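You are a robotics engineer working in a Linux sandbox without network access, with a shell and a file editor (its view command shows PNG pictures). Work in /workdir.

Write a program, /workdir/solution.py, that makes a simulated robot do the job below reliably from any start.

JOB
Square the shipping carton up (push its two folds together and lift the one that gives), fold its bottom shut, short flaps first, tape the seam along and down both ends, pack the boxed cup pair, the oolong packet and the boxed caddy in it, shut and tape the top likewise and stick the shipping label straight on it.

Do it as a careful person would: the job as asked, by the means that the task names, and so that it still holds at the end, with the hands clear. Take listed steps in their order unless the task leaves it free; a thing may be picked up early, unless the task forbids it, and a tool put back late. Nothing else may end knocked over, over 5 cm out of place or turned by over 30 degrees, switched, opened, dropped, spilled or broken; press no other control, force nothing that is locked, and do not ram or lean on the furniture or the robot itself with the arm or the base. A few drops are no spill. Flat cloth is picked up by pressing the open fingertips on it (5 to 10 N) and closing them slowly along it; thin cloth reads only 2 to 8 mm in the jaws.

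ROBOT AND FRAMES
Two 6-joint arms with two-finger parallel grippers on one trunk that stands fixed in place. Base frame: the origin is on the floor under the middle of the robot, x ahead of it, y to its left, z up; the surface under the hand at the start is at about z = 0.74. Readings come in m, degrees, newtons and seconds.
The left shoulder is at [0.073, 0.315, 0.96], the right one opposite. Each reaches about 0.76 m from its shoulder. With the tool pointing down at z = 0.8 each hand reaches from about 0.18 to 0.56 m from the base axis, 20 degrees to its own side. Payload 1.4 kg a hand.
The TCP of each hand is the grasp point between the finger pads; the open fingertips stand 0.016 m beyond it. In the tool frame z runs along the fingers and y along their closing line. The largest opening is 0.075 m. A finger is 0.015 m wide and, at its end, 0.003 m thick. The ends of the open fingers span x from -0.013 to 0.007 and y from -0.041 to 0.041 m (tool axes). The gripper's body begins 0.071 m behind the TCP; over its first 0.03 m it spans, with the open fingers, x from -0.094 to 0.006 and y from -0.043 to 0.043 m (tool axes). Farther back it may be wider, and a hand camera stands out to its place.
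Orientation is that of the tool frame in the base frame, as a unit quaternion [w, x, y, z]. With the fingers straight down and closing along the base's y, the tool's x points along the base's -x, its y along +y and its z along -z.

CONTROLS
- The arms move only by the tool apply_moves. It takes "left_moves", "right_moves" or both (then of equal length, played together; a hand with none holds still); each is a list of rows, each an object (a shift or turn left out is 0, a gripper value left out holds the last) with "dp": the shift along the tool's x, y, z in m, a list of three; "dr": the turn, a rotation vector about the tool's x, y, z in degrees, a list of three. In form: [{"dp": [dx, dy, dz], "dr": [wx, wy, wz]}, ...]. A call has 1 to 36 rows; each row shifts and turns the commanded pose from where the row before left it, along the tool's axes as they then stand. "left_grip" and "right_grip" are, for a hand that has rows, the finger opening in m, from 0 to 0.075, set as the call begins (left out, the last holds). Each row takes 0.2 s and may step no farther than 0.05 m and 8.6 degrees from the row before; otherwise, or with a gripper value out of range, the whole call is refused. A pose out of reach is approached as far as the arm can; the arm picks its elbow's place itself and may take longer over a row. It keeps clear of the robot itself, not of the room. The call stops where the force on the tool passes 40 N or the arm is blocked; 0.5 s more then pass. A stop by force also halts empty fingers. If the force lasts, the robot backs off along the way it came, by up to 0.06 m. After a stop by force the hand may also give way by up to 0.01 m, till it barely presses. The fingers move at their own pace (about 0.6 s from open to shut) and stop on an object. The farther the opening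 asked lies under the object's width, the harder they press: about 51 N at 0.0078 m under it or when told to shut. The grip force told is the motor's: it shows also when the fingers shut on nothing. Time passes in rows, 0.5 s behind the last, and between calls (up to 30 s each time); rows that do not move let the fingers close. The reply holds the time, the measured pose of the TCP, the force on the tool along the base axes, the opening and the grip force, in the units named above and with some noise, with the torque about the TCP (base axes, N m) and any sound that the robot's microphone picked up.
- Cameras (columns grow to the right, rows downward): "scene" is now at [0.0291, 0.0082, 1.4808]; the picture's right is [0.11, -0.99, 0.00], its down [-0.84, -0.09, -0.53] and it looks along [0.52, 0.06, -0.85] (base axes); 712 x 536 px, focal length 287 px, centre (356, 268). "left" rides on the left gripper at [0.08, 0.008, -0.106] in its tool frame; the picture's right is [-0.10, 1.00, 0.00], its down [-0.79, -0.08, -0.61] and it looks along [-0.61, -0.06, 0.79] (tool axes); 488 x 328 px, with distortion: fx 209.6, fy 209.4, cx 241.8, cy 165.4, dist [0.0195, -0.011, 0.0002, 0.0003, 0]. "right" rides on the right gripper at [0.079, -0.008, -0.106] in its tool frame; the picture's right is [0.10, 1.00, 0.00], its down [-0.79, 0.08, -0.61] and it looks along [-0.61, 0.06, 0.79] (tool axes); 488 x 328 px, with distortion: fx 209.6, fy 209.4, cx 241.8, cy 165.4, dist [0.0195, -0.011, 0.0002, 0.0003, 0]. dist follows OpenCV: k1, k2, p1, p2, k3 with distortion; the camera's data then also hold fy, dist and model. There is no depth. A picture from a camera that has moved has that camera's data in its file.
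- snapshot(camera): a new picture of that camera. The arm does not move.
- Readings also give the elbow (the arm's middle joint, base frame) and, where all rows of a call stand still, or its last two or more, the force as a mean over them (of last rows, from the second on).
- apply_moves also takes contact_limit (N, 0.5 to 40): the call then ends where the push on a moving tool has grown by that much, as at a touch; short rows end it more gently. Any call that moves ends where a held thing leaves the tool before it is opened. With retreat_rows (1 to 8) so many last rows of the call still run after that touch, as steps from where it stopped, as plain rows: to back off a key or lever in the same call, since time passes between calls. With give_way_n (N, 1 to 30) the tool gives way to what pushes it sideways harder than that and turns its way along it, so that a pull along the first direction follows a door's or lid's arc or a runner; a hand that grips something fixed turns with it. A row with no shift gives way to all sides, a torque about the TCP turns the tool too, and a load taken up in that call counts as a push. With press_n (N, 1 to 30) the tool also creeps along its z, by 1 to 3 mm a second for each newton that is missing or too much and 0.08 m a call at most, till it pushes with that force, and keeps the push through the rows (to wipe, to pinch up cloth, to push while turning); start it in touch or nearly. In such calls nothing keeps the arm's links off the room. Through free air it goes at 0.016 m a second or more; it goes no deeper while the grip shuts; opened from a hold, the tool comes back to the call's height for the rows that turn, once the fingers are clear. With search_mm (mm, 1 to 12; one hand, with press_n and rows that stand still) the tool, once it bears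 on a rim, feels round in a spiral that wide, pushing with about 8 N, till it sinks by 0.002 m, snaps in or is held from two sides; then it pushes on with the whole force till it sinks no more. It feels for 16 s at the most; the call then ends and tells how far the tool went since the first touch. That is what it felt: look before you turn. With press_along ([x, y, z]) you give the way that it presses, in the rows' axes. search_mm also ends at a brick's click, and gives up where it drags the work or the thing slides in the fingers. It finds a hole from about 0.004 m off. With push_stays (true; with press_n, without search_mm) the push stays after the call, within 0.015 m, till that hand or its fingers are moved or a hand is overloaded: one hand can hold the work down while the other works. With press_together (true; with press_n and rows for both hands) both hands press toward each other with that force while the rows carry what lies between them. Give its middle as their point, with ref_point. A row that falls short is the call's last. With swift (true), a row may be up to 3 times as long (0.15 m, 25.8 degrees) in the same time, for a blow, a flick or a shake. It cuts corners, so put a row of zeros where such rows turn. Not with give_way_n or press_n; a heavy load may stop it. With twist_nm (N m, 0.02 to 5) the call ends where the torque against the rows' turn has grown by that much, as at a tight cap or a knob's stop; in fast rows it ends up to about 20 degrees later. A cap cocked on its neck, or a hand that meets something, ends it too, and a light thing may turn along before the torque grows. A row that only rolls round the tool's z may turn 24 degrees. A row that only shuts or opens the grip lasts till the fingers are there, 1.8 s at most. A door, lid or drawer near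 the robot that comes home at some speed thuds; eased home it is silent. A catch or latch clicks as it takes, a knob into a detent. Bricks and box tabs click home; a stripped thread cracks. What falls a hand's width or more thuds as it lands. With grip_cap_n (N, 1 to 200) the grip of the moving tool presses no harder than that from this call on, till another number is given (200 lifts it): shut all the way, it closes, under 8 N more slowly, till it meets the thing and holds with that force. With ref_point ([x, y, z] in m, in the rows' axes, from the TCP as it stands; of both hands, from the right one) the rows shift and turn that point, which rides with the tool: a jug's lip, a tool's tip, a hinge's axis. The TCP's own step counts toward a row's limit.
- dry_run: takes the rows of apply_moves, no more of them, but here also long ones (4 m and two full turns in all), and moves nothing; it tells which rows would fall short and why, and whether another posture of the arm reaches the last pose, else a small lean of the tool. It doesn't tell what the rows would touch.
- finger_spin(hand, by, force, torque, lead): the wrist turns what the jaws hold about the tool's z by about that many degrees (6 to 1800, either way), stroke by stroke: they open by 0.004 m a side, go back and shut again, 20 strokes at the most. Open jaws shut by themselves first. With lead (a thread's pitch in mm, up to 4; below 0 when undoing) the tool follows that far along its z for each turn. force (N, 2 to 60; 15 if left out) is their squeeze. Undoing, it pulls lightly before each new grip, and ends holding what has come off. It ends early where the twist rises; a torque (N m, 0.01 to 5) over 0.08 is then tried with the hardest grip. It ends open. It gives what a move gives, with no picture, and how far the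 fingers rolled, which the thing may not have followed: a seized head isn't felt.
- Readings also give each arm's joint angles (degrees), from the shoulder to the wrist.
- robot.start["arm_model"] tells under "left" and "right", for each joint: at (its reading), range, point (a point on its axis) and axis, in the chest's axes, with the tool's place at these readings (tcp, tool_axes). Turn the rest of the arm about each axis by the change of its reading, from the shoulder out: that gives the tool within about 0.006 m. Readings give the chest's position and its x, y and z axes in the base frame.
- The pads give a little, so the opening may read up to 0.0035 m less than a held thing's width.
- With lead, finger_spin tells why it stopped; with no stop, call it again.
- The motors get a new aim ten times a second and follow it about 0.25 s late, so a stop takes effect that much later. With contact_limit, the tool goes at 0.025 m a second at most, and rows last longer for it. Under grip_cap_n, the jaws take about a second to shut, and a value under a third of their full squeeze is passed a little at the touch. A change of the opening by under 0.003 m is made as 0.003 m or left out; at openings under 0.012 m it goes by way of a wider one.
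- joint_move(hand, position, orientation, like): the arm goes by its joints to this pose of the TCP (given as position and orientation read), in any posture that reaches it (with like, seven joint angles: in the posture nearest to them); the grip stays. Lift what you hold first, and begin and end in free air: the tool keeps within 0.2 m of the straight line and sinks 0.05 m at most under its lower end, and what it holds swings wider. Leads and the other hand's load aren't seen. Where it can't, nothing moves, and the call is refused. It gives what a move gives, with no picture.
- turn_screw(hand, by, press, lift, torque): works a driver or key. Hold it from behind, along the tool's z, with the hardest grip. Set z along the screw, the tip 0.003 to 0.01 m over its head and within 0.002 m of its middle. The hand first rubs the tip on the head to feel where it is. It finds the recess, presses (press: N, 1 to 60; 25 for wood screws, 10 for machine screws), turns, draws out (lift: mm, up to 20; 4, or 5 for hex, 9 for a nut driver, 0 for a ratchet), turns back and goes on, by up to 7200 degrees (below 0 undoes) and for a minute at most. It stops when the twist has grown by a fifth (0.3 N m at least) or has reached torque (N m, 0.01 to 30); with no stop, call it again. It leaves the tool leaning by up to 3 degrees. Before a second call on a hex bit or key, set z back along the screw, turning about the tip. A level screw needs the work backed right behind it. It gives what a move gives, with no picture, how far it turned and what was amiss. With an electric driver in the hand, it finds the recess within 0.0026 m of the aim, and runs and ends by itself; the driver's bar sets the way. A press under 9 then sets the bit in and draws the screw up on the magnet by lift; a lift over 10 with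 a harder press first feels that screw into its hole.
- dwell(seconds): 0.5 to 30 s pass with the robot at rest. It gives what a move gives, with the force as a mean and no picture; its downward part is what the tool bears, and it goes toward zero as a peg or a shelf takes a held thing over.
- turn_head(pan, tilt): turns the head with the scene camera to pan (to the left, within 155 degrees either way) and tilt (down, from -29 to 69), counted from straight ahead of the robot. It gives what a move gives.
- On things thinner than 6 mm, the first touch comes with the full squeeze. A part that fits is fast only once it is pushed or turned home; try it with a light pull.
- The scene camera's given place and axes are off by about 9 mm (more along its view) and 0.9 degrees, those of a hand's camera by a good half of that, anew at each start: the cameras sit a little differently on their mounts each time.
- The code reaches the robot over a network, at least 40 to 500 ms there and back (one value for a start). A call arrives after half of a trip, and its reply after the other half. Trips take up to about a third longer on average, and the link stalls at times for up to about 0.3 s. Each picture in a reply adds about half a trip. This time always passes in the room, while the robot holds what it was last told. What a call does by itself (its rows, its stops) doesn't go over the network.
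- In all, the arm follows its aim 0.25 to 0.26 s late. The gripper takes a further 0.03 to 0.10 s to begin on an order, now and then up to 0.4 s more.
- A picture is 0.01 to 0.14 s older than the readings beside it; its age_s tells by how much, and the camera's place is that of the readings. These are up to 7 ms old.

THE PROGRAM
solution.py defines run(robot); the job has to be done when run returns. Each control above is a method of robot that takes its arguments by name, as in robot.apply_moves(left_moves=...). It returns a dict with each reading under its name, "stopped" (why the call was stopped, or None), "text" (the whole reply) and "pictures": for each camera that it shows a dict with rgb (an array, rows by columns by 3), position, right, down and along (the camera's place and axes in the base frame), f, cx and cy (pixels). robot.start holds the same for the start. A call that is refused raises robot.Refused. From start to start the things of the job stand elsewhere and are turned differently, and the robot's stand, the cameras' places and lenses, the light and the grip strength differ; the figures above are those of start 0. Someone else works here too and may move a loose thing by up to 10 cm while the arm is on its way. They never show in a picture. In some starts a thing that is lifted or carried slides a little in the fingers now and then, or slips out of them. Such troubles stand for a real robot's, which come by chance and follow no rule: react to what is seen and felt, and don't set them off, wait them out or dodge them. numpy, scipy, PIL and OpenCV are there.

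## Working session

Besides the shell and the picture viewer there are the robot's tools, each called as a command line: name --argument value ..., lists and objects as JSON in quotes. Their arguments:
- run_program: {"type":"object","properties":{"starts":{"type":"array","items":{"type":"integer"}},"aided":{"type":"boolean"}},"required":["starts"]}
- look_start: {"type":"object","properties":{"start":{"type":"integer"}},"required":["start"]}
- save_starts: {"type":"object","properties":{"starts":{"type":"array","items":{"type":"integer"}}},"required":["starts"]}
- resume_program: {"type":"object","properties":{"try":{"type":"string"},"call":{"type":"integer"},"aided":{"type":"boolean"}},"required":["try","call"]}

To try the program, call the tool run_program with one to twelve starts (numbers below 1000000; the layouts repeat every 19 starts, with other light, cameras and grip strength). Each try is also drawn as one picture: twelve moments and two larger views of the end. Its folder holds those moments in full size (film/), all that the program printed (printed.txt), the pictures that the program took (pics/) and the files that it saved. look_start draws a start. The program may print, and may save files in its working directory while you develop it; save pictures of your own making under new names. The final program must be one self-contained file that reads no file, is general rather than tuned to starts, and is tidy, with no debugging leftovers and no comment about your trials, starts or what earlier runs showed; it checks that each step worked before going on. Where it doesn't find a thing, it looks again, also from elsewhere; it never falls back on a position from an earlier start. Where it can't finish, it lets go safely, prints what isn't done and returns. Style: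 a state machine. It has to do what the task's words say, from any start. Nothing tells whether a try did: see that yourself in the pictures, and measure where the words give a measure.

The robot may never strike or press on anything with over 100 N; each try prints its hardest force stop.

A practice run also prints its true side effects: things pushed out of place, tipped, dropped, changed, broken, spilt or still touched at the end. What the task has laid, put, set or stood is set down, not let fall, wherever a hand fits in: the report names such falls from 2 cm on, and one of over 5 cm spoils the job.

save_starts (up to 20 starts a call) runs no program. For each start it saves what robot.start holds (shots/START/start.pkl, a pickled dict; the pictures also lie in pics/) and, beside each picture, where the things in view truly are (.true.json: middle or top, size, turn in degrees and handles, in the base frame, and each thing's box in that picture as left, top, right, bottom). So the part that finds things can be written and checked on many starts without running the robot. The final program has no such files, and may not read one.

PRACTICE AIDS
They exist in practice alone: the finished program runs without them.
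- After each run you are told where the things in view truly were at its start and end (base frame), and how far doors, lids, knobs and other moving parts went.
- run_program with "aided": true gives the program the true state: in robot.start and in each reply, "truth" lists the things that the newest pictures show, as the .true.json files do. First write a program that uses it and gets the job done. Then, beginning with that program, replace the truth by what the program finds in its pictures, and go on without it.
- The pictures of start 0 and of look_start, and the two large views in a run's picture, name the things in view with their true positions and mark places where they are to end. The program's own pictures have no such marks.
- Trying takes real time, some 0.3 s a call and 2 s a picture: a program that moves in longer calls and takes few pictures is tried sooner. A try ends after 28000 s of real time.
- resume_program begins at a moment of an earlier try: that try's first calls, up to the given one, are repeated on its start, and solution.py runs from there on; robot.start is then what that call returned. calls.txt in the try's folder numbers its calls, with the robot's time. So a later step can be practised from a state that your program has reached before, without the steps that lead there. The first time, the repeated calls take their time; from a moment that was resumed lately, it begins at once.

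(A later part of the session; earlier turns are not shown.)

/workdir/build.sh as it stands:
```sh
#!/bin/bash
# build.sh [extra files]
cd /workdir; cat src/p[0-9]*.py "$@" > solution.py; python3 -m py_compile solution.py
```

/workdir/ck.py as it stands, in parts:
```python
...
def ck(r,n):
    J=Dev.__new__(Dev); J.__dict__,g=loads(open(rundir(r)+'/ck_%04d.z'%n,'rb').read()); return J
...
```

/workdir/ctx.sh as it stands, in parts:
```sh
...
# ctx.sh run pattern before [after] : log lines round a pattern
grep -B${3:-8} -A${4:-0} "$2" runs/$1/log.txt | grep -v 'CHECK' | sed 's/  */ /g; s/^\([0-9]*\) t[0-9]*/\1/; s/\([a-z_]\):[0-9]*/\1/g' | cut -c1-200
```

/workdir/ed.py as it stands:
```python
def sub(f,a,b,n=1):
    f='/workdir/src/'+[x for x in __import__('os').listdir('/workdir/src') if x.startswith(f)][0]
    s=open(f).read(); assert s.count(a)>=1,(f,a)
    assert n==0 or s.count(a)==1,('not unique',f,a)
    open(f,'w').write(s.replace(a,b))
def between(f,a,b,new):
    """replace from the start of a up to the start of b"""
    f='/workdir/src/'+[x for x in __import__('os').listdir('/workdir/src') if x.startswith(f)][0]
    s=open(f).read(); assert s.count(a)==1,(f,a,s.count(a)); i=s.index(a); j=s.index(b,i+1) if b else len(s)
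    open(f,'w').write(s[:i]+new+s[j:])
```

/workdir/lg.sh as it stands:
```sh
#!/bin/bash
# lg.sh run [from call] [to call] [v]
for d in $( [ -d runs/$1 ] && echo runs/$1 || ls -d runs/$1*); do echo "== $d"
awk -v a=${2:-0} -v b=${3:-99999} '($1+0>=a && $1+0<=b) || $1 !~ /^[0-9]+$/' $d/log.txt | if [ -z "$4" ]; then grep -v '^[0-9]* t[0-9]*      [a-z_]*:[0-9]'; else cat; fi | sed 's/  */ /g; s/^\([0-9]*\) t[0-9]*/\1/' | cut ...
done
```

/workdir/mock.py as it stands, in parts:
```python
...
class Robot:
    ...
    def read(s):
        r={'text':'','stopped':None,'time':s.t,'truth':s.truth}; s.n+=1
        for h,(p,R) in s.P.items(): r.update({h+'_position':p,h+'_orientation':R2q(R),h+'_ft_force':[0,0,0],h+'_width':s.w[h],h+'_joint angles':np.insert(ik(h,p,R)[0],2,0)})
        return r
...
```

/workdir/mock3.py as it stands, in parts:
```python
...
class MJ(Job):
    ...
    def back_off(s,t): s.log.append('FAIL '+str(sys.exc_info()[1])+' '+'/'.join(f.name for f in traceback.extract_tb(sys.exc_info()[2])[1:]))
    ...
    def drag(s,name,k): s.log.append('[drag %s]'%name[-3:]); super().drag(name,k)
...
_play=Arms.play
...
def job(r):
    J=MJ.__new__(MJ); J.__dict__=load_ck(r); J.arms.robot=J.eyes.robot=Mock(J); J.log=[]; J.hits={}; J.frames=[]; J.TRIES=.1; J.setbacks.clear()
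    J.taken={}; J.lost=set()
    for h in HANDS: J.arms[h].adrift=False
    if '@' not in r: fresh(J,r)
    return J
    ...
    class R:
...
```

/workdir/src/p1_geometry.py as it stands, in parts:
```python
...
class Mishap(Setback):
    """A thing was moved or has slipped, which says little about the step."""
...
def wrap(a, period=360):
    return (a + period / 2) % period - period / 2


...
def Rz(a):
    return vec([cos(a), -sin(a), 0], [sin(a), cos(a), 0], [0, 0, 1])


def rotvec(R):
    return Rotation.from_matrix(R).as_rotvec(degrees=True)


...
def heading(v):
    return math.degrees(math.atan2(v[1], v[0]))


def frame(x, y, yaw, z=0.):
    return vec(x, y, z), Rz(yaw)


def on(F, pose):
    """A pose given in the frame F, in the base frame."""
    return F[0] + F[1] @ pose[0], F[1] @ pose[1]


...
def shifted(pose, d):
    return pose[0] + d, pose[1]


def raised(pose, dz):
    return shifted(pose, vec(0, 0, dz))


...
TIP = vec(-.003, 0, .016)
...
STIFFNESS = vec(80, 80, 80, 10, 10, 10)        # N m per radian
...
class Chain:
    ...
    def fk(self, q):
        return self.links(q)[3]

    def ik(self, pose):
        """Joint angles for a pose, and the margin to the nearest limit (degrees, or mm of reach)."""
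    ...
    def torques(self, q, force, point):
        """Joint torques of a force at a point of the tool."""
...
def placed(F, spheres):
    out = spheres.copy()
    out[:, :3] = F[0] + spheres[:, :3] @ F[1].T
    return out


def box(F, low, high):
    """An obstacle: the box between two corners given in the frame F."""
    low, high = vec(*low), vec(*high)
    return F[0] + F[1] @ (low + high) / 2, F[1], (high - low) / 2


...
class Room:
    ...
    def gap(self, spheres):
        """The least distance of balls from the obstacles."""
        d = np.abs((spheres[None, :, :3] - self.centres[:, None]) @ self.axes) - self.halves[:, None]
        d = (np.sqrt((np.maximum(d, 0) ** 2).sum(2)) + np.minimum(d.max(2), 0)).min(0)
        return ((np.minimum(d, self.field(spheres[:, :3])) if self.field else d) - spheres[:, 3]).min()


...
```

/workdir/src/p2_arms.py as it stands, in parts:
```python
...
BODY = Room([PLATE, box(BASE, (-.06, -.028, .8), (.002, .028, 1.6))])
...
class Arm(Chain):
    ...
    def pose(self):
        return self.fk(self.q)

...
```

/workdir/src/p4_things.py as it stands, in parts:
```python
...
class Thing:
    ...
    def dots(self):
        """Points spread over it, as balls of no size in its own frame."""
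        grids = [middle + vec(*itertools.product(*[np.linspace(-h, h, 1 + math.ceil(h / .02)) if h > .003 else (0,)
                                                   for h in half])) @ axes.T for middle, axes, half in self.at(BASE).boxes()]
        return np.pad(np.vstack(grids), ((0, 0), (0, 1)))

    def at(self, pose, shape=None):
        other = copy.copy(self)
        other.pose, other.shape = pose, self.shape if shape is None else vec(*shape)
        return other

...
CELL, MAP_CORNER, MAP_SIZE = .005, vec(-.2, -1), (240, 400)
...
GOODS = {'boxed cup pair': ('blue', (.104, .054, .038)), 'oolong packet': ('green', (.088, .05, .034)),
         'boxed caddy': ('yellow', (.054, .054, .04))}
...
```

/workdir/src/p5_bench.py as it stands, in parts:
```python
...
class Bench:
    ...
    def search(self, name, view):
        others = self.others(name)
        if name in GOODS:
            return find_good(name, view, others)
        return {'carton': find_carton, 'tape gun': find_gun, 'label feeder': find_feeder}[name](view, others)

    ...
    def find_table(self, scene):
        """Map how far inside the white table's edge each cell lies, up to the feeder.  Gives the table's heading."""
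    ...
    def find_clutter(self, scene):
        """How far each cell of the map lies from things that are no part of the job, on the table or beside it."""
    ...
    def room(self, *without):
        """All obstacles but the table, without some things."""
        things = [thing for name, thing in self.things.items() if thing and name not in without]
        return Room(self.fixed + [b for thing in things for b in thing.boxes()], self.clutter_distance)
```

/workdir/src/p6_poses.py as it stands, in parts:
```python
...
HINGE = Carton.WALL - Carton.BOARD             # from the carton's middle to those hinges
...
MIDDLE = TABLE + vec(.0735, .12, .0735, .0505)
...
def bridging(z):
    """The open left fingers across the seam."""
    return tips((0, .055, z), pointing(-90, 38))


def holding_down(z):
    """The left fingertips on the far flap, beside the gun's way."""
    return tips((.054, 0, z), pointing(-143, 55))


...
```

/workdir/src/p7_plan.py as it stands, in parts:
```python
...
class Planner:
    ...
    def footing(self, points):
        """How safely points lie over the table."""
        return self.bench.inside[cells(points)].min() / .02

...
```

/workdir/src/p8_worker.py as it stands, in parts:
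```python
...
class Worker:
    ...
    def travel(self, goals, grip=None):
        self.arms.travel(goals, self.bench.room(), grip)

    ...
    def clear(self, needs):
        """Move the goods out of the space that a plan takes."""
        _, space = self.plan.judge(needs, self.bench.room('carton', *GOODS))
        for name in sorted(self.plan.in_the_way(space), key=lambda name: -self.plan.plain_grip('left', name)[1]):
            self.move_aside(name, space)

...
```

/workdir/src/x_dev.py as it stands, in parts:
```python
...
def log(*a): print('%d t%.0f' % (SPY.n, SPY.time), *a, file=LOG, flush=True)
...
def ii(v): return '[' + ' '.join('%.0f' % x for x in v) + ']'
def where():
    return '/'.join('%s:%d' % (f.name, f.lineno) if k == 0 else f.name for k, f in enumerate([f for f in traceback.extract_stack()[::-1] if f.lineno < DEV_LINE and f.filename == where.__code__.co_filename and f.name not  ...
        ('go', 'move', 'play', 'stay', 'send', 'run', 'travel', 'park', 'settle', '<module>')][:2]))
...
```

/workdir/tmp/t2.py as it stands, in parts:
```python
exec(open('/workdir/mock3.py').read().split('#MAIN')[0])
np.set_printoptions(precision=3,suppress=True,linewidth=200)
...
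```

```bash
cd /workdir; cat m.sh; cat mock3.py | cut -c1-230
```

```text
#!/bin/bash
cd /workdir; echo "$@" | tr ' ' '\n' | xargs -P2 -I{} sh -c 'OMP_NUM_THREADS=1 python3 mock3.py {} > tmp/m{}.txt 2>&1'; for k in "$@"; do cat tmp/m$k.txt | cut -c1-1000; done
exec(open('/workdir/load.py').read())
__name__='__main__'
import json, traceback, io, zlib, time
G_=globals()
class Up(pickle.Unpickler):
    def persistent_load(s,n): return G_.get(n)
MAPS=dict(l.split() for l in open('/workdir/maps.txt'))
def rundir(r): return sorted(glob.glob('/workdir/runs/'+r))[0]
def load_ck(r):
    r,_,n=MAPS.get(r,r).partition('@'); f=rundir(r)+'/ck_%04d.z'%int(n) if n else sorted(glob.glob(rundir(r)+'/ck_*'))[0]
    return Up(io.BytesIO(zlib.decompress(open(f,'rb').read()))).load()[0]
class Mock:
    class Refused(Exception): pass
    def __init__(s,J):
        s.job=J; s.r={'text':'','stopped':None,'time':0}; s.calls=s.pics=0
        for h in HANDS: s.r[h+'_joint angles']=list(np.insert(J.arms[h].read,2,0)); s.r[h+'_width']=J.arms[h].width
    def joint_move(s,**k): return dict(s.r)
    def apply_moves(s,**k):
        s.calls+=1; n=set(); J=s.job
        for h in HANDS:
            rows=k.get(h+'_moves')
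            if h+'_grip' in k: assert rows and 0<=k[h+'_grip']<=.075; s.r[h+'_width']=k[h+'_grip'] if k[h+'_grip'] or 'grip_cap_n' not in k else .05 if h=='left' else .022
            if not rows: continue
            n.add(len(rows)); assert 0<len(rows)<=36; a=J.arms[h]
            for r in rows: assert np.linalg.norm(r['dp'])<=.05 and np.linalg.norm(r['dr'])<=8.6
            q=a.ik(a.aim)[0]; s.r[h+'_joint angles']=list(np.insert(q-a.error(q),2,0))
        assert len(n)==1; s.r['time']+=.2*n.pop()+.8
        return dict(s.r)
    def dwell(s,seconds): s.r['time']+=seconds; s.calls+=1; return dict(s.r)
V=int(os.environ.get('V',0))
def explain(J,needs,room=None,width=.03):
    room=room or J.bench.room('carton',*GOODS); out=[]; work=None
    for k,nd in enumerate(needs):
        if isinstance(nd,Thing): work=Room(nd.boxes()); continue
        if isinstance(nd,tuple): nn=list(nd[0]); out.append((J.plan.judge(nn,nd[1])[0],'%d(%s)'%(k,explain(J,nn,nd[1])))); continue
        if isinstance(nd,dict):
            Bs={}
            for h,p in nd.items():
                q,m=J.arms[h].ik(p); B=Bs[h]=np.vstack(J.arms[h].ball_groups(q,width)); G=[room.gap(b[None]) for b in B]; i=np.argmin(G); GB=[BODY.gap(b[None]) for b in B[5:]]
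                out+=[(m/6,'%d%s joint%d'%(k,h[0],np.argmin(np.minimum(q-J.arms[h].limits[:,0],J.arms[h].limits[:,1]-q))+1)),(G[i]/.02,'%d%s ball%d@%s'%(k,h[0],i,np.round(B[i,:3]*100).astype(int))),(min(GB)/.012,'%d%s body%d'%(k,h
                if work: out.append((work.gap(B[:11])/.01,'%d%s work'%(k,h[0])))
            if len(Bs)==2: out.append((min(ball_gap(Bs['left'][:11],Bs['right']),ball_gap(Bs['left'],Bs['right'][:11]))/.015,'%d arms'%k))
            work=None
        elif isinstance(nd,np.ndarray): out+=[(room.gap(nd)/.015,'%d balls'%k),(BODY.gap(nd)/.015,'%d ballsbody'%k)]
        else: out.append((nd,'%d num'%k))
    return ', '.join('%s %.1f'%(b,a) for a,b in sorted(out)[:3])
class MJ(Job):
    def views(s,*h): s.arms.robot.pics+=1+len(h); return []
    def see(s,*a): return True
    def check_hold(s,*a): s.views(*a)
    def give_up(s): pass
    def back_off(s,t): s.log.append('FAIL '+str(sys.exc_info()[1])+' '+'/'.join(f.name for f in traceback.extract_tb(sys.exc_info()[2])[1:]))
    def check_tape(s): s.watch(s.deck()[0],35,100); s.carton.taped+=1
    def inside(s,name,view): s.packed[name],s.bench.things[name]=s.bench.things[name],None; return True
    def prepare(s,needs,*a,**k):
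        super().prepare(needs,*a,**k); e=s.plan.judge(needs(s.site),s.bench.room('carton',*GOODS))[0]
        s.log.append('%s(%d,%d,%d)%.1f'%(needs.__name__[:2],*np.round(s.site[0][:2]*100),round(s.carton.yaw),e))
        if e<V/10: s.log.append('{'+explain(s,needs(s.site))+'}')
        if 0: s.frames.append((s.log[-1],copy.copy(s.bench),dict(s.bench.things)))
    def drag(s,name,k): s.log.append('[drag %s]'%name[-3:]); super().drag(name,k)
    def slide(s,site): s.log.append('>'); super().slide(site)
    def carry(s,hand,name,grip,place): s.log.append('[%s%s]'%(name[-3:],'' if name in GOODS else ' %d,%d,%d'%(*np.round(place[0][:2]*100),round(heading(place[1][:,0]))))); super().carry(hand,name,grip,place)
_look=Eyes.look; Eyes.look=lambda s,*a:None
def overlap(*a): return 0,0
def fit(t,*a): t.match=1; return t
_play=Arms.play
def play(s,paths,*a,**k):
    J=s.robot.job
    name=[f.name for f in traceback.extract_stack() if f.name not in('go','move','play','stay','settle','<module>','run','travel','park','<lambda>')][-1]
    room=J.bench.room('carton'); cr=Room(J.carton.boxes())
    for i in range(0,len(next(iter(paths.values()))),2):
        Q={h:s[h].ik(paths[h][i] if h in paths else s[h].aim) for h in HANDS}; B={h:s[h].balls(Q[h][0]) for h in HANDS}
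        for h in paths:
            for what,g in(('room',room.gap(B[h] if name not in('take','put','pack_good','drag') else B[h][:18])),('body',BODY.gap(B[h][5:])),('arm',ball_gap(B[h],B[OTHER[h]])),('joint',Q[h][1]/1000),('carton',1 if name=='roll' els
                key=(J.state[:6],name[:8],h[0],what)
                if g<-.001: J.hits[key]=min(J.hits.get(key,0),round(g*1000))
    return _play(s,paths,*a,**k)
Arms.play=play
def job(r):
    J=MJ.__new__(MJ); J.__dict__=load_ck(r); J.arms.robot=J.eyes.robot=Mock(J); J.log=[]; J.hits={}; J.frames=[]; J.TRIES=.1; J.setbacks.clear()
    J.taken={}; J.lost=set()
    for h in HANDS: J.arms[h].adrift=False
    if '@' not in r: fresh(J,r)
    return J
def remap(J,r):
    d=rundir(MAPS.get(r,r)); f=sorted(glob.glob(d+'/pics/*scene.png'))[1]; pic=json.load(open(f[:-3]+'json')); pic['rgb']=cv2.imread(f)[:,:,::-1].copy()
    class R:
        def snapshot(s,camera): return {'pictures':{'scene':pic}}
    old=J.eyes.robot; J.eyes.robot=R(); v=_look(J.eyes); J.eyes.robot=old; J.bench.find_table(v); J.bench.find_clutter(v)
def fresh(J,r): remap(J,r); J.gun_rest=None
def main():
    import contextlib
    for r in sys.argv[1:]:
        t=time.time(); J=job(r); m=J.arms.robot
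        try:
            with contextlib.redirect_stdout(io.StringIO()): J.run()
        except Exception: traceback.print_exc()
        print(r,' '.join(J.log),'| %d calls %ds'%(m.calls,time.time()-t),' '.join('%s:%d'%('/'.join(k),v) for k,v in J.hits.items()))
#MAIN
main()
```

```bash
cd /workdir; grep -h "is not where it was" runs/*/log.txt | grep SETBACK | sed 's/.*SETBACK//' | sort | uniq -c; grep -h -A12 "MISS approach" runs/07[0-8]*/log.txt | grep MISS | sed 's/  */ /g' | cut -c1-150 | head -20
cat > tmp/e.py <<'E'
s=open('/workdir/mock3.py').read()
s=s.replace("""    def drag(s,name,k): s.log.append('[drag %s]'%name[-3:]); super().drag(name,k)
""","""    def drag(s,name,k): s.log.append('[drag %s]'%name[-3:]); r=super().drag(name,k); s.log.append('' if r else 'NODRAG'); return r
    def fallen_in(s,name): return False
    def fold_top(s): return 'done' if s.victim is not None else super().fold_top()
    def approach(s,name,*a):
        if name==s.victim:
            s.victim=''; g=s.bench.things[name]; room=s.bench.room(name)
            for _ in range(200):
                d=Rz(s.rng.uniform(0,360))@(s.rng.uniform(.05,.1),0,0); F=shifted(g.pose,d); B=placed(F,g.dots())
                if room.gap(B)>.006 and s.plan.footing(B)>0 and BODY.gap(B)>0: s.bench.things[name]=g.at(F); s.log.append('<<%s to %d,%d>>'%(name[-3:],*np.round(F[0][:2]*100))); break
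            s.travel(a[0]()) if 0 else 0; raise Mishap('moved')
        super().approach(name,*a)
""")
s=s.replace("""    def back_off(s,t): s.log""","""    def back_off(s,t):
        if str(t)=='moved': s.setbacks.clear(); return
        s.log""")
s=s.replace("""def job(r):
""","""def job(r):
    r,_,seed=r.partition('+')
""").replace("""    J.taken={}; J.lost=set()
""","""    J.taken={}; J.lost=set(); J.victim=None
    if seed: J.rng=np.random.default_rng([int(seed),int(r)]); J.victim=list(GOODS)[int(seed)%3]
""").replace("J.bench.find_table(v); J.bench.find_clutter(v)","""a=J.bench.find_table(v); J.bench.find_clutter(v); J.bench.fixed[0]=box(frame(*J.bench.things['label feeder'].pose[0][:2],a),(.1,-2,0),(.3,2,2)); J.log.append('wall %.1f'%a)""")
s=s.replace("room=J.bench.room('carton'); cr=","if J.victim is not None: return _play(s,paths,*a,**k)\n    room=J.bench.room('carton'); cr=")
open('/workdir/mock3.py','w').write(s)
E
python3 tmp/e.py; time ./m.sh 3+0 3+1 14+2 12+0
```

```text
     14  fold_bottom the carton is not where it was
      3  pack the boxed caddy is not where it was
      2  pack the oolong packet is not where it was
      1  square the boxed caddy is not where it was
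      2  square the boxed cup pair is not where it was
      7  square the carton is not where it was
      3  square the oolong packet is not where it was
      2  tape_top the tape gun is not where it was
617 t1140 MISS approach:1621/take m0.00 n49 moved [0 0 0] boxed caddy at [603 357 760] 52 | err [1 0 0] yaw -2 tilt 0
101 t249 MISS approach:1621/take m0.25 n102 moved [0 0 0] boxed cup pair at [269 434 759] 64 | err [-64 3 0] yaw -4 tilt 0
109 t264 MISS look_round:1614/stage_gun m0.00 n32 moved [0 0 0] boxed cup pair at [269 434 759] 64 | err [-64 3 0] yaw -4 tilt 0
265 t486 MISS approach:1621/fold_flaps m0.39 n352 moved [0 0 0] carton at [335 -8 860] -0 [72 -2 -1 2 2 1 2 -0 -1] | err [43 11 1] yaw -67.3 true [68 
277 t508 MISS approach:1621/fold_flaps m0.37 n350 moved [0 0 0] carton at [334 -8 860] -1 [73 -3 -1 2 2 1 3 1 -1] | err [42 12 1] yaw -68.0 true [68 -
289 t531 MISS approach:1621/fold_flaps m0.34 n330 moved [0 0 0] carton at [334 -7 860] -1 [73 -3 -1 2 1 1 4 1 -2] | err [42 12 1] yaw -68.4 true [68 -
301 t554 MISS approach:1621/fold_flaps m0.32 n336 moved [0 0 0] carton at [334 -7 860] -2 [74 -3 -1 2 1 1 5 2 -2] | err [43 12 1] yaw -68.7 true [68 -
313 t576 MISS approach:1621/fold_flaps m0.33 n335 moved [0 0 0] carton at [335 -7 860] -2 [74 -3 -1 2 1 1 5 3 -2] | err [43 12 1] yaw -68.9 true [68 -
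325 t598 MISS approach:1621/fold_flaps m0.33 n338 moved [0 0 0] carton at [335 -7 860] -2 [74 -3 -1 2 1 1 5 4 -2] | err [43 12 1] yaw -68.9 true [68 -
337 t620 MISS approach:1621/fold_flaps m0.33 n342 moved [0 0 0] carton at [335 -7 860] -2 [74 -3 -1 2 1 1 5 4 -2] | err [43 12 1] yaw -69.0 true [68 -
349 t642 MISS approach:1621/fold_flaps m0.34 n333 moved [0 0 0] carton at [335 -7 860] -2 [74 -3 -1 2 1 1 5 5 -2] | err [43 12 1] yaw -69.0 true [68 -
361 t665 MISS approach:1621/fold_flaps m0.33 n336 moved [0 0 0] carton at [335 -7 860] -2 [74 -3 -2 2 1 1 5 6 -2] | err [43 12 1] yaw -69.1 true [68 -
373 t687 MISS approach:1621/fold_flaps m0.34 n337 moved [0 0 0] carton at [335 -7 860] -2 [74 -3 -2 2 1 1 5 6 -2] | err [43 12 1] yaw -69.1 true [68 -
385 t709 MISS approach:1621/fold_flaps m0.33 n340 moved [0 0 0] carton at [335 -7 860] -2 [74 -3 -1 2 1 1 5 7 -2] | err [43 12 1] yaw -69.0 true [68 -
104 t221 MISS approach:1621/take m0.00 n109 moved [0 0 0] oolong packet at [348 171 757] 26 | err [-70 33 0] yaw 5 tilt 0
112 t234 MISS look_round:1614/stage_gun m0.00 n34 moved [0 0 0] oolong packet at [348 171 757] 26 | err [-70 33 0] yaw 5 tilt 0
103 t237 MISS approach:1672/take m0.07 n97 moved [0 0 0] oolong packet at [476 345 757] 87 | err [-36 68 0] yaw -1 tilt 0
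527 t1081 MISS approach:1672/take m0.08 n96 moved [0 0 0] oolong packet at [501 398 757] 89 | err [32 43 0] yaw -1 tilt 0
83 t193 MISS approach:1672/take m0.00 n117 moved [0 0 0] boxed cup pair at [314 400 759] 112 | err [-86 13 0] yaw 4 tilt 0
505 t1008 MISS approach:1672/take m0.00 n93 moved [0 0 0] boxed caddy at [525 424 760] 21 | err [-69 17 0] yaw 1 tilt 0
3+0 wall -3.4 [gun 41,-38,-50] [ket] > sq(41,10,0)0.6 gr(40,17,0)1.3 fo(38,10,8)1.3 > ta(41,-3,60)1.0 > gr(39,12,0)1.3 gr(39,15,0)1.3 pa(39,15,-10)1.0 <<air to 34,38>> pa(39,15,-10)1.0 pa(39,15,-10)0.8 pa(39,15,-10)0.3 [ddy] pa(39,15,-10)1.0 | 288 calls 20s 
3+1 wall -3.4 [gun 41,-38,-50] [ket] <<ket to 50,30>> [drag ket]  [ket] > sq(41,10,0)0.6 gr(40,17,0)1.3 fo(38,10,8)1.3 > ta(41,-3,60)1.0 > gr(39,12,0)1.3 gr(39,15,0)1.3 pa(39,15,-10)1.0 pa(39,15,-10)0.8 pa(39,15,-10)0.3 [ddy] pa(39,15,-10)1.0 | 298 calls 21s 
14+2 wall -0.1 [gun 41,-37,-50] [air] [ket] > sq(36,12,8)0.5 gr(35,19,8)1.0 fo(39,10,8)1.2 > ta(41,-2,60)1.0 > gr(36,12,0)1.3 gr(38,15,10)1.3 pa(38,15,0)0.4 pa(38,15,0)0.3 pa(38,15,0)0.3 [ddy] <<ddy to 47,39>> > pa(38,15,-10)1.0 | 297 calls 22s 
12+0 wall -0.9 [gun 35,-58,-71] [ddy] [ket] [drag air] <<air to 27,15>> [air] [ket] > sq(34,0,0)1.0 gr(34,7,0)1.2 fo(34,6,0)1.3 > ta(36,-18,55)0.4 > gr(34,-8,0)1.3 gr(39,1,0)1.3 [air] [ket] [ddy] > pa(34,7,-20)1.0 [drag air]  [air] pa(34,7,-20)1.0 pa(34,7,-20)0.3 > pa(34,1,-30)0.6 | 400 calls 42s 
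real	1m4.347s
user	1m46.561s
sys	0m0.180s
```

```bash
cd /workdir; cat > tmp/a.py <<'E'
exec(open('/workdir/ck.py').read())
ims=[]
for d in sorted(glob.glob('runs/078_*')):
    r=os.path.basename(d); n=min(int(f[-6:-2]) for f in glob.glob(d+'/ck_*')); J=ck(r,n)
    I=J.bench.inside; R=J.bench.things['label feeder'].pose[1]
    front = np.argwhere((abs(I) < 1.5 * CELL) & (np.dstack(np.gradient(I)) @ R[:2, 0] > .9 * CELL))
    print(r,len(front),'%.1f'%wrap(heading(cv2.fitLine(front.astype(np.float32), cv2.DIST_HUBER, 0, .01, .01)[:2, 0]) - 90, 180), '%.1f'%J.bench.things['label feeder'].yaw)
    im=np.dstack([np.where(I>0,255,120)]*3).astype(np.uint8); im[tuple(front.T)]=(0,0,255); ims.append(im[::-1,::-1][40:-60])
cv2.imwrite('tmp/a.png',np.vstack([np.hstack(ims[k:k+3]) for k in (0,3,6,9)]))
E
python3 tmp/a.py
```

```text
078_start19 502 -0.7 2.5
078_start20 461 0.4 0.8
078_start22 495 -2.1 -2.6
078_start23 508 -0.2 0.2
078_start24 504 -2.1 0.4
078_start28 464 -0.2 -1.1
078_start29 437 -0.9 -0.8
078_start30 440 -1.1 1.9
078_start31 611 -0.9 -0.2
078_start32 475 -0.3 0.6
078_start33 398 -0.3 1.5
078_start34 396 0.6 0.9
```

View /workdir/tmp/a.png

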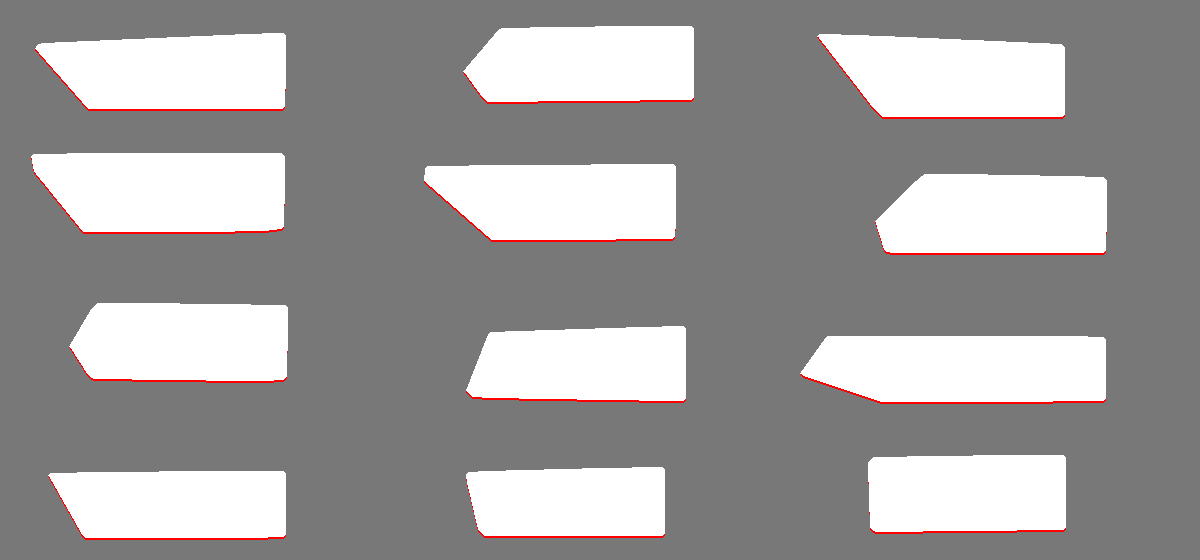

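```bash
cd /workdir; cat > tmp/e.py <<'E'
from ed import *
between('p5',"        front = np.argwhere(","    def find_clutter",'''        slopes = np.dstack(np.gradient(ndimage.gaussian_filter(self.inside, 8))) / CELL
        return heading(slopes[(abs(self.inside) < .05) & (slopes @ R[:2, 0] > .98)].sum(0) + R[:2, 0])

''')
E
PYTHONPATH=. python3 tmp/e.py; ./build.sh; cat > tmp/a.py <<'E'
exec(open('/workdir/ck.py').read())
for d in sorted(glob.glob('runs/078_*')):
    r=os.path.basename(d); n=min(int(f[-6:-2]) for f in glob.glob(d+'/ck_*')); J=ck(r,n)
    I=J.bench.inside; R=J.bench.things['label feeder'].pose[1]
    slopes = np.dstack(np.gradient(ndimage.gaussian_filter(I, 8))) / CELL
    print('%.1f'%heading(slopes[(abs(I) < .05) & (slopes @ R[:2, 0] > .98)].sum(0) + R[:2, 0]),end=' ')
E
python3 tmp/a.py; L=""; for k in 0 1 2 3 4 5 6 8 9 10 11 12 13 14 15 16 17; do for s in 0 1 2 3 4 5; do L="$L $k+$s"; done; done; nohup ./m.sh $L > tmp/mc.txt 2>&1 &
```

```text
-0.1 0.6 -0.2 0.4 0.2 -0.1 -0.7 -1.0 -0.3 0.1 -0.0 0.7 
```

```bash
cd /workdir; ./lg.sh 078_start30 632 660 v | cut -c1-210; echo; ./lg.sh 078_start31 395 426 v | cut -c1-210
```

```text
== runs/078_start30
632 tape_seam:2301/tape_top l[341 -29 850] e[-5 -1 -2] [0 1 -0] F[-2 3 21] w36 r[496 -176 1052] e[-2 2 -3] [1 1 0] F[-0 0 -6] w22
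633 tape_seam:2301/tape_top l[341 -29 850] e[-5 -1 -2] [0 1 -0] F[-1 3 20] w36 r[484 -162 1059] e[-0 1 -1] [1 0 0] F[4 0 -4] w22
634 >> tape_seam:2301/tape_top heard: rip
634 tape_seam:2301/tape_top l[342 -29 850] e[-4 -1 -1] [0 1 -0] F[-3 2 20] w36 r[482 -162 1051] e[-1 1 -1] [1 1 0] F[-1 -0 7] w22
635 >> tape_seam:2301/tape_top heard: rip
635 tape_seam:2301/tape_top l[342 -29 850] e[-4 -1 -1] [0 1 -0] F[-2 3 21] w36 r[454 -135 1053] e[0 -4 0] [-0 -1 -1] F[2 0 3] w22
636 >> tape_seam:2301/tape_top heard: rip
636 tape_seam:2301/tape_top l[342 -29 850] e[-4 -1 -1] [0 1 -0] F[-3 3 21] w36 r[421 -98 1055] e[1 -3 0] [-1 -1 -1] F[3 0 3] w22
637 tape_seam:2302/tape_top l[331 -14 874] e[-0 -0 -3] [0 -0 0] F[1 -0 0] w35 r[420 -98 1054] e[1 -3 -1] [-1 -1 -1] F[2 0 3] w22
638 tape_seam:2303/tape_top l[435 -25 870] e[4 1 -1] [1 -1 1] F[-4 1 -0] w0 r[420 -98 1054] e[1 -3 -0] [-1 -1 -1] F[3 0 3] w22
639 tape_seam:2305/tape_top r[420 -97 1054] e[0 -2 -0] [-1 -1 -1] F[3 -0 4] w22
640 tape_seam:2306/tape_top l[434 -29 853] e[2 -3 5] [-1 -0 -0] F[-0 0 2] w0 r[420 -97 1054] e[0 -2 -0] [-1 -1 -1] F[3 1 4] w22
641 tape_seam:2307/tape_top l[431 -30 848] e[-1 -3 0] [-1 0 -0] F[1 1 14] w0 r[420 -98 1053] e[0 -3 -1] [-1 -1 -1] F[3 1 5] w22
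642 >> tape_seam:2308/tape_top heard: rip, rip
642 tape_seam:2308/tape_top l[431 -30 848] e[-1 -3 0] [-1 0 -0] F[2 0 15] w0 r[358 -35 1052] e[-2 -2 -2] [-1 -0 0] F[0 -0 4] w22
643 >> tape_seam:2308/tape_top heard: rip
643 tape_seam:2308/tape_top l[431 -30 848] e[-1 -4 0] [-1 0 -0] F[0 1 16] w0 r[315 17 1039] e[1 -1 -4] [-1 -1 -0] F[0 -2 2] w22
644 >> tape_seam:2308/tape_top heard: rip
644 tape_seam:2308/tape_top l[431 -30 848] e[-1 -4 0] [-1 0 -0] F[-0 -0 16] w0 r[265 64 1019] e[-0 -4 -6] [-2 -0 -0] F[1 -3 2] w22
645 >> tape_seam:2308/tape_top heard: rip
645 tape_seam:2308/tape_top l[431 -31 848] e[-1 -4 1] [-1 0 -0] F[-0 1 15] w0 r[232 101 1000] e[-5 -0 -13] [-1 1 1] F[-0 -3 -4] w22
646 tape_seam:2308/tape_top l[431 -31 848] e[-1 -4 1] [-1 0 -1] F[0 2 16] w0 r[224 111 995] e[-3 -2 -10] [-1 1 1] F[0 -4 -3] w22
647 tape_seam:2308/tape_top l[430 -31 848] e[-1 -5 1] [-1 0 -1] F[-0 0 16] w0 r[215 121 979] e[-3 -1 -5] [-1 0 0] F[0 -4 -3] w22
648 >> tape_seam:2308/tape_top heard: rip
648 tape_seam:2308/tape_top l[430 -31 848] e[-2 -5 0] [-1 0 -1] F[0 1 14] w0 r[220 113 972] e[-3 -2 -4] [-1 -0 -0] F[-3 3 -2] w22
649 >> tape_seam:2308/tape_top heard: rip
649 tape_seam:2308/tape_top l[430 -31 848] e[-2 -5 0] [-1 0 -1] F[1 1 16] w0 r[221 114 952] e[-3 -2 -3] [-1 -0 -0] F[-4 3 -2] w22
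650 >> tape_seam:2308/tape_top heard: rip
650 tape_seam:2308/tape_top l[430 -31 848] e[-2 -5 0] [-1 0 -1] F[-1 2 15] w0 r[222 114 935] e[-3 -2 -2] [-1 -0 -0] F[-3 3 -2] w22
651 >> tape_seam:2311/tape_top heard: snap, rip
651 tape_seam:2311/tape_top l[430 -31 848] e[-2 -5 0] [-1 0 -1] F[-0 0 15] w0 r[240 96 957] e[-2 -1 0] [-0 -1 -0] F[-2 5 -5] w22
652 >> tape_seam:2314/tape_top right hand out of reach, approached as far as the arm can: row 16 (row 16: the arm would meet the other arm; short by 0.01 m and 2.0 degrees)
652 tape_seam:2314/tape_top r[251 82 1050] e[0 0 0] [0 0 0] F[-1 -0 -5] w22
653 tape_seam:2315/tape_top l[421 -12 852] e[-11 15 -40] [8 5 1] F[-1 1 6] w0
655 tape_seam:2316/tape_top l[200 404 983] e[-1 -0 2] [1 -0 -0] F[1 0 1] w0
657 >> put:1734/tape_seam heard: snap
658 put:1734/tape_seam r[317 -288 789] e[-3 -3 -1] [-1 1 0] F[0 0 -2] w22
660 hold put:1735/tape_seam m0.90 n124 w22 [1 0 -2] [-1 0 0] tape gun at [405 -468 798] -54 | err [1 1 4] [-0 1 4] yaw 1 tilt 1

== runs/078_start31
395 approach:1675/tape_seam 
396 approach:1676/tape_seam 
397 tape_seam:2292/tape_bottom l[301 -139 946] e[-2 3 -1] [1 0 0] F[1 0 4] w70
398 tape_seam:2292/tape_bottom l[300 -139 925] e[-3 3 -8] [1 0 -0] F[-0 -0 10] w52
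399 tape_seam:2292/tape_bottom l[298 -140 921] e[-5 3 -1] [1 1 -0] F[-3 1 19] w37
401 see tape_seam:2294/tape_bottom m0.96 n93 moved [0 -0 0] carton at [358 -181 860] 54 [93 90 90 90 89 3 1 -4 7] | err [-5 1 1] yaw -0.3 true [90 90 90 90 90 1 -0 ? -0] tilt 90
404 hold tape_seam:2295/tape_bottom m0.80 n183 w22 [1 -1 -2] [-0 -0 0] tape gun at [483 -274 905] -126 | err [-1 1 4] [-2 2 3] yaw 4 tilt 90
405 tape_seam:2299/tape_bottom l[299 -140 921] e[-4 2 -1] [1 1 -0] F[-2 2 20] w34 r[496 -276 1057] e[-0 -2 -1] [-0 1 -1] F[0 -1 -2] w22
406 tape_seam:2300/tape_bottom l[299 -140 921] e[-4 2 -1] [1 1 -0] F[-2 2 21] w34
407 tape_seam:2301/tape_bottom l[299 -140 921] e[-4 2 -1] [1 1 -0] F[-2 1 20] w34 r[485 -264 1062] e[2 -0 5] [-0 -2 1] F[3 -2 -3] w22
408 >> tape_seam:2301/tape_bottom heard: rip
408 tape_seam:2301/tape_bottom l[299 -140 921] e[-4 2 0] [1 0 -0] F[-2 2 20] w34 r[482 -264 1056] e[1 2 0] [-0 -1 1] F[7 -4 -4] w22
409 >> tape_seam:2301/tape_bottom heard: rip
409 tape_seam:2301/tape_bottom l[299 -140 921] e[-4 2 0] [1 0 -0] F[-2 3 20] w34 r[482 -264 1083] e[1 2 0] [-0 -1 1] F[5 -2 -7] w22
410 tape_seam:2301/tape_bottom l[299 -140 921] e[-4 2 0] [1 0 -0] F[-2 2 20] w34 r[482 -265 1100] e[2 2 -5] [-0 -1 1] F[3 -1 -6] w22
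411 tape_seam:2301/tape_bottom l[299 -140 921] e[-4 2 0] [1 0 -0] F[-2 2 19] w34 r[477 -261 1119] e[0 2 -2] [1 1 1] F[0 -0 -4] w22
412 tape_seam:2301/tape_bottom l[299 -140 922] e[-4 2 0] [1 0 -0] F[-2 1 19] w34 r[462 -248 1129] e[1 4 4] [0 -0 1] F[3 -2 -2] w22
413 >> tape_seam:2301/tape_bottom heard: rip
413 tape_seam:2301/tape_bottom l[299 -140 921] e[-4 2 -0] [1 0 -0] F[-1 2 19] w34 r[459 -248 1118] e[-0 4 -1] [0 1 0] F[1 -0 2] w22
414 >> tape_seam:2301/tape_bottom heard: rip
414 tape_seam:2301/tape_bottom l[299 -139 920] e[-4 3 -1] [1 1 -0] F[-2 2 20] w34 r[429 -228 1120] e[4 -2 0] [-1 -1 -1] F[2 -2 4] w22
415 >> tape_seam:2301/tape_bottom heard: rip
415 tape_seam:2301/tape_bottom l[299 -139 920] e[-4 3 -1] [1 0 -0] F[-3 2 20] w34 r[387 -196 1121] e[4 -2 -0] [-1 -1 -0] F[3 -1 2] w22
416 tape_seam:2302/tape_bottom l[288 -126 943] e[1 4 -4] [0 0 0] F[1 -1 -0] w34 r[384 -195 1121] e[1 -1 -1] [-1 -1 -0] F[2 -1 4] w22
417 tape_seam:2303/tape_bottom l[391 -120 942] e[1 2 0] [-0 -0 -0] F[-2 2 -0] w0 r[384 -195 1121] e[1 -1 -1] [-1 -1 -1] F[1 -1 4] w22
418 tape_seam:2305/tape_bottom r[384 -195 1121] e[1 -1 -1] [-1 -1 -1] F[2 -1 4] w22
419 tape_seam:2306/tape_bottom l[392 -124 923] e[2 -2 6] [-1 -0 -0] F[0 0 2] w0 r[384 -195 1121] e[1 -1 -1] [-1 -1 -1] F[1 -1 3] w22
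420 >> tape_seam:2307/tape_bottom stopped in row 4 (left hand): the arm was blocked (hand on something outside); the commanded pose is now the measured one
420 tape_seam:2307/tape_bottom l[395 -127 923] e[0 0 0] [0 0 0] F[-0 0 2] w0
421 >> tape_seam:2308/tape_bottom heard: rip
421 tape_seam:2308/tape_bottom r[313 -146 1119] e[-3 -1 -1] [-0 0 -0] F[2 -0 3] w22
422 >> tape_seam:2308/tape_bottom heard: rip, rip
422 tape_seam:2308/tape_bottom r[263 -107 1109] e[-2 -2 -1] [-0 0 0] F[1 -0 3] w22
423 >> tape_seam:2308/tape_bottom heard: rip
423 tape_seam:2308/tape_bottom r[213 -64 1087] e[1 1 -5] [-1 0 -0] F[0 -0 4] w22
424 >> tape_seam:2308/tape_bottom heard: rip
424 tape_seam:2308/tape_bottom r[174 -36 1068] e[-3 5 -12] [-2 1 1] F[0 -1 -1] w22
425 tape_seam:2308/tape_bottom r[161 -29 1063] e[-1 1 -9] [-1 1 0] F[1 -0 -3] w22
426 tape_seam:2308/tape_bottom r[152 -19 1048] e[-0 2 -4] [-1 -0 0] F[1 0 -3] w22
```

```bash
cd /workdir; grep -h "blocked" runs/0[5-7]*/log.txt | grep '>>' | sed 's/^[0-9]* t[0-9]* *>> *//; s/:[0-9]*\//\//; s/; the comm.*//; s/row [0-9]*//' | sort | uniq -c | sort -rn | head -20; cat > tmp/a.py <<'E'
exec(open('/workdir/ck.py').read())
import re
def off(J,h,pose,F):
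    a=J.arms[h]; q,m=a.ik(pose); t=np.degrees(a.torques(q,F,TIP)/STIFFNESS); c=a.nominal.fk(q+t); p=a.nominal.fk(q)
    return '%.0fmm %.0fdeg q%s dq%s'%(np.linalg.norm(c[0]-p[0])*1000,np.linalg.norm(rotvec(c[1].T@p[1])),ii(q),ii(t))
J=ck('078_start31',56)
for d in sorted(glob.glob('runs/078_*')):
    for l in open(d+'/log.txt'):
        m=re.search(r'READY taping \[(-?\d+) (-?\d+) 0\] (\d+) ease (.*)',l)
        if m:
            site=frame(int(m[1])/1000,int(m[2])/1000,int(m[3])); top=int(l.split()[0])>520; deck=raised(site,MIDDLE[3 if top else 1]+HINGE)
            print(d[-2:],m[1],m[2],m[3],m[4],off(J,'left',on(deck,holding_down(0)),(0,0,-13)),'|',off(J,'left',on(deck,bridging(0)),(0,0,-15))[:11])
E
python3 tmp/a.py
```

```text
      5 meet_folds/pop_open stopped in  (right hand): the arm was blocked (hand on something outside)
      2 meet_folds/pop_open stopped in  (right hand): the arm was blocked (forearm on something outside)
      1 tape_seam/tape_top stopped in  (right hand): the arm was blocked
      1 tape_seam/tape_bottom stopped in  (right hand): the arm was blocked
      1 tape_seam/tape_bottom stopped in  (left hand): the arm was blocked (hand on something outside)
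      1 take/carry stopped in  (left hand): the arm was blocked (hand on something outside)
      1 slide/prepare stopped in  (left hand): the arm was blocked (hand on something outside)
      1 lift/open_up stopped in  (right hand): the arm was blocked (hand on something outside)
      1   >> stopped in  (left hand): the arm was blocked (hand on something outside)Traceback (most recent call last):
  File "/workdir/tmp/a.py", line 6, in <module>
    J=ck('078_start31',56)
  File "<string>", line 6, in ck
FileNotFoundError: [Errno 2] No such file or directory: '/workdir/runs/078_start31/ck_0056.z'
```

```bash
cd /workdir; sed -i "s/J=ck('078_start31',56)/J=ck('078_start31',132)/" tmp/a.py; python3 tmp/a.py; sed -n '419,421p' runs/078_start31/calls.txt
```

```text
19 418 -81 54 1.1 88mm 17deg q[28 35 87 24 44 -46] dq[0 5 3 8 7 0] | 100mm 19deg
19 404 -19 53 1.0 77mm 15deg q[21 35 102 16 40 -56] dq[0 4 3 6 8 0] | 97mm 19deg 
20 432 -85 55 1.1 91mm 17deg q[28 37 83 25 44 -45] dq[0 5 3 8 7 -0] | 101mm 20deg
20 433 -140 49 1.1 99mm 17deg q[33 53 71 22 44 -46] dq[0 5 3 8 7 0] | 112mm 20deg
23 478 -96 55 1.1 96mm 17deg q[26 49 63 35 44 -46] dq[0 5 3 8 7 -0] | 107mm 20deg
23 478 -78 53 1.1 94mm 16deg q[24 53 70 27 42 -51] dq[0 5 3 7 7 -0] | 110mm 20deg
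24 449 8 65 1.1 83mm 16deg q[17 27 99 20 44 -46] dq[0 4 3 8 7 -0] | 95mm 19deg 
24 449 -47 53 1.1 86mm 16deg q[22 45 85 22 41 -54] dq[0 5 3 6 8 0] | 104mm 19deg
28 403 -54 54 1.0 82mm 16deg q[26 30 94 24 43 -48] dq[0 4 3 7 7 -0] | 96mm 19deg 
28 387 -81 43 1.0 80mm 15deg q[29 43 88 25 39 -59] dq[0 4 3 5 8 0] | 101mm 19deg
29 434 -38 59 1.1 85mm 17deg q[23 31 93 22 44 -46] dq[0 4 3 8 7 0] | 97mm 19deg 
29 433 -50 52 1.1 84mm 16deg q[24 43 89 20 41 -54] dq[0 5 3 6 8 0] | 102mm 19deg
30 403 -112 55 0.6 94mm 18deg q[33 34 89 19 47 -39] dq[0 5 3 9 6 -0] | 100mm 19deg
30 390 -78 44 1.0 81mm 15deg q[29 43 89 24 39 -58] dq[0 4 3 6 8 -0] | 101mm 19deg
30 391 -78 43 1.0 80mm 15deg q[28 44 87 26 39 -60] dq[0 4 3 5 8 0] | 101mm 19deg
31 359 -186 54 0.3 105mm 19deg q[43 36 87 13 54 -30] dq[0 5 4 10 5 -0] | 102mm 19deg
32 389 -127 44 0.9 88mm 16deg q[34 42 74 33 42 -51] dq[0 5 3 7 7 0] | 103mm 20deg
32 391 -131 44 1.1 89mm 16deg q[34 43 73 34 42 -51] dq[0 5 3 7 7 -0] | 103mm 20deg
32 391 -129 44 1.1 88mm 16deg q[34 43 73 34 42 -51] dq[0 5 3 7 7 -0] | 103mm 20deg
33 403 -36 54 0.7 79mm 16deg q[24 29 96 26 42 -51] dq[0 4 3 7 7 -0] | 95mm 19deg 
419 825.4 s apply_moves
420 827.5 s apply_moves
421 830.8 s apply_moves
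```

```bash
cd /workdir; ./lg.sh 078_start32 425 640 | grep -vE "CHECK|look_round|rip$" | cut -c1-190; ./lg.sh 078_start30 660 680 | grep -E "tape |SETB"| cut -c1-190
```

```text
== runs/078_start32
426 hold tape_seam:2295/tape_bottom m0.92 n182 w22 [1 -1 -3] [1 -1 1] tape gun at [495 -239 906] -135 | err [-2 -2 1] [-4 -1 1] yaw 11 tilt 90
453 >> tape_seam:2311/tape_bottom heard: snap
460 hold put:1735/tape_seam m0.98 n119 w22 [-3 1 0] [0 2 -1] tape gun at [370 -519 794] -63 | err [0 -0 3] [0 0 -0] yaw 0 tilt 4
467 see put:1743/tape_seam m0.88 n154 moved [-4 -9 0] tape gun at [368 -524 769] -64 | err [-1 3 0] [-1 2 0] yaw 0 tilt 0
471 see check_tape:2325/tape_seam m0.91 n340 moved [8 1 0] carton at [390 -129 860] 44 [90 90 90 93 92 0 -7 2 -1] | err [-2 -1 1] yaw -0.1 true [90 90 90 90 90 1 0 ? -0] tilt 90
471 tape ##################.
471 tape .....####
471 tape #########
475 see check_tape:2325/tape_seam m0.92 n730 moved [-0 1 0] carton at [390 -129 860] 44 [90 90 85 93 92 1 -11 2 -1] | err [-2 -0 1] yaw -0.0 true [90 90 90 90 90 1 0 ? -0] tilt 90
475 tape ###################
475 tape ....#####
475 tape #########
475 SETBACK tape_bottom tape is missing on the left end
484 found carton at [391 -129 860] 44 [90 86 86 52 52 0 -12 2 -1] | err [1 -1 1] true [? ? ? ? ? ? ? ? ?] tilt 90
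484 READY taping [391 -129 0] 44 ease 1.1
487 see approach:1672/take m0.85 n162 moved [-1 2 0] tape gun at [369 -525 769] -64 | err [0 2 0] [-0 1 0] yaw 0 tilt 0
495 hold take:1723/tape_seam m0.67 n125 w22 [2 5 2] [0 1 -1] tape gun at [365 -525 799] -65 | err [-0 2 3] [-1 0 3] yaw 1 tilt 1
500 see approach:1672/tape_seam m0.60 n225 moved [-1 0 0] carton at [390 -129 860] 44 [90 86 86 49 53 0 -13 2 -1] | err [-1 -1 1] yaw -0.1 true [90 90 ? 90 90 1 0 ? -0] tilt 90
507 see tape_seam:2294/tape_bottom m0.98 n45 moved [-1 -1 0] carton at [390 -130 860] 44 [89 90 90 90 90 1 -14 2 1] | err [-3 -2 1] yaw 0.4 true [90 90 ? 90 90 1 0 ? 0] tilt 90
510 hold tape_seam:2295/tape_bottom m0.92 n179 w22 [1 -1 -3] [0 -0 1] tape gun at [498 -238 905] -135 | err [-2 -2 2] [-4 -1 1] yaw 10 tilt 90
537 >> tape_seam:2311/tape_bottom heard: snap
544 hold put:1735/tape_seam m0.99 n121 w22 [-4 1 1] [0 0 -1] tape gun at [364 -531 800] -65 | err [0 0 4] [0 0 1] yaw 1 tilt 3
551 see put:1743/tape_seam m0.87 n149 moved [-1 -8 0] tape gun at [368 -533 769] -65 | err [-0 2 0] [-0 2 0] yaw -0 tilt 0
555 see check_tape:2325/tape_seam m0.91 n346 moved [1 0 0] carton at [391 -130 860] 44 [90 90 90 90 88 1 -15 2 -1] | err [-2 -1 1] yaw -0.4 true [90 90 90 90 90 1 0 ? -1] tilt 90
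555 tape ###################
555 tape #########
555 tape #########
559 slide to [375 -20 0] 0
563 see approach:1672/slide m0.86 n318 moved [-0 -0 0] carton at [393 -131 860] 44 [90 90 90 90 88 -1 -2 -2 -1] | err [0 -1 1] yaw 0.1 true [90 90 90 90 90 1 0 ? -1] tilt 90
576 READY gripping [377 -20 0] 0 ease 1.3
576 carry oolong packet to [300 320 757] 90
579 see approach:1672/take m0.96 n100 moved [-1 -3 0] oolong packet at [378 258 757] 91 | err [1 -3 0] yaw 1 tilt 0
587 hold take:1723/carry m1.00 n70 w49 [-2 -0 1] [-0 -1 0] oolong packet at [378 261 791] 91 | err [0 1 2] yaw 1 tilt 0
590 hold put:1735/carry m0.99 n70 w49 [-0 -0 0] [0 -0 0] oolong packet at [295 322 786] 90 | err [1 1 1] yaw 0 tilt 0
597 see put:1743/carry m0.97 n99 moved [-4 -3 0] oolong packet at [296 317 757] 90 | err [-0 -2 0] yaw -0 tilt 0
601 see approach:1672/roll m0.89 n415 moved [-1 1 0] carton at [376 -20 860] 0 [90 90 90 90 88 0 1 3 -1] | err [-1 -0 1] yaw 0.3 true [90 90 90 90 90 1 0 ? -1] tilt 90
616 see roll:1945/pack m0.91 n432 moved [4 -1 0] carton at [379 -6 814] 9 [90 90 90 90 88 0 -1 4 -1] | err [1 -0 0] yaw 0.0 true [90 90 90 90 90 1 0 8 -1] tilt 180
619 carry oolong packet to [400 260 757] 90
622 see approach:1672/take m0.93 n97 moved [-0 -3 0] oolong packet at [297 315 757] 90 | err [0 -3 0] yaw -0 tilt 0
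630 hold take:1723/carry m0.99 n72 w50 [-3 -0 1] [-0 -1 0] oolong packet at [298 319 792] 90 | err [0 0 1] yaw 0 tilt 1
633 hold put:1735/carry m0.97 n72 w50 [-0 0 0] [-0 0 -0] oolong packet at [398 261 788] 90 | err [1 0 2] yaw 0 tilt 0
640 see put:1743/carry m0.97 n104 moved [-4 -2 0] oolong packet at [396 258 757] 90 | err [-0 -2 0] yaw 0 tilt 0
640 READY gripping [380 -5 0] 9 ease 1.3
640 carry boxed cup pair to [280 320 759] 90
660 hold put:1735/tape_seam m0.90 n124 w22 [1 0 -2] [-1 0 0] tape gun at [405 -468 798] -54 | err [1 1 4] [-0 1 4] yaw 1 tilt 1
667 see put:1743/tape_seam m0.92 n154 moved [2 2 0] tape gun at [404 -468 769] -55 | err [1 2 0] [1 1 0] yaw 1 tilt 0
671 tape ###################
671 tape #########
671 tape 
675 tape ###################
675 tape #########
675 tape ###.###.
675 SETBACK tape_top tape is missing on the right end
```

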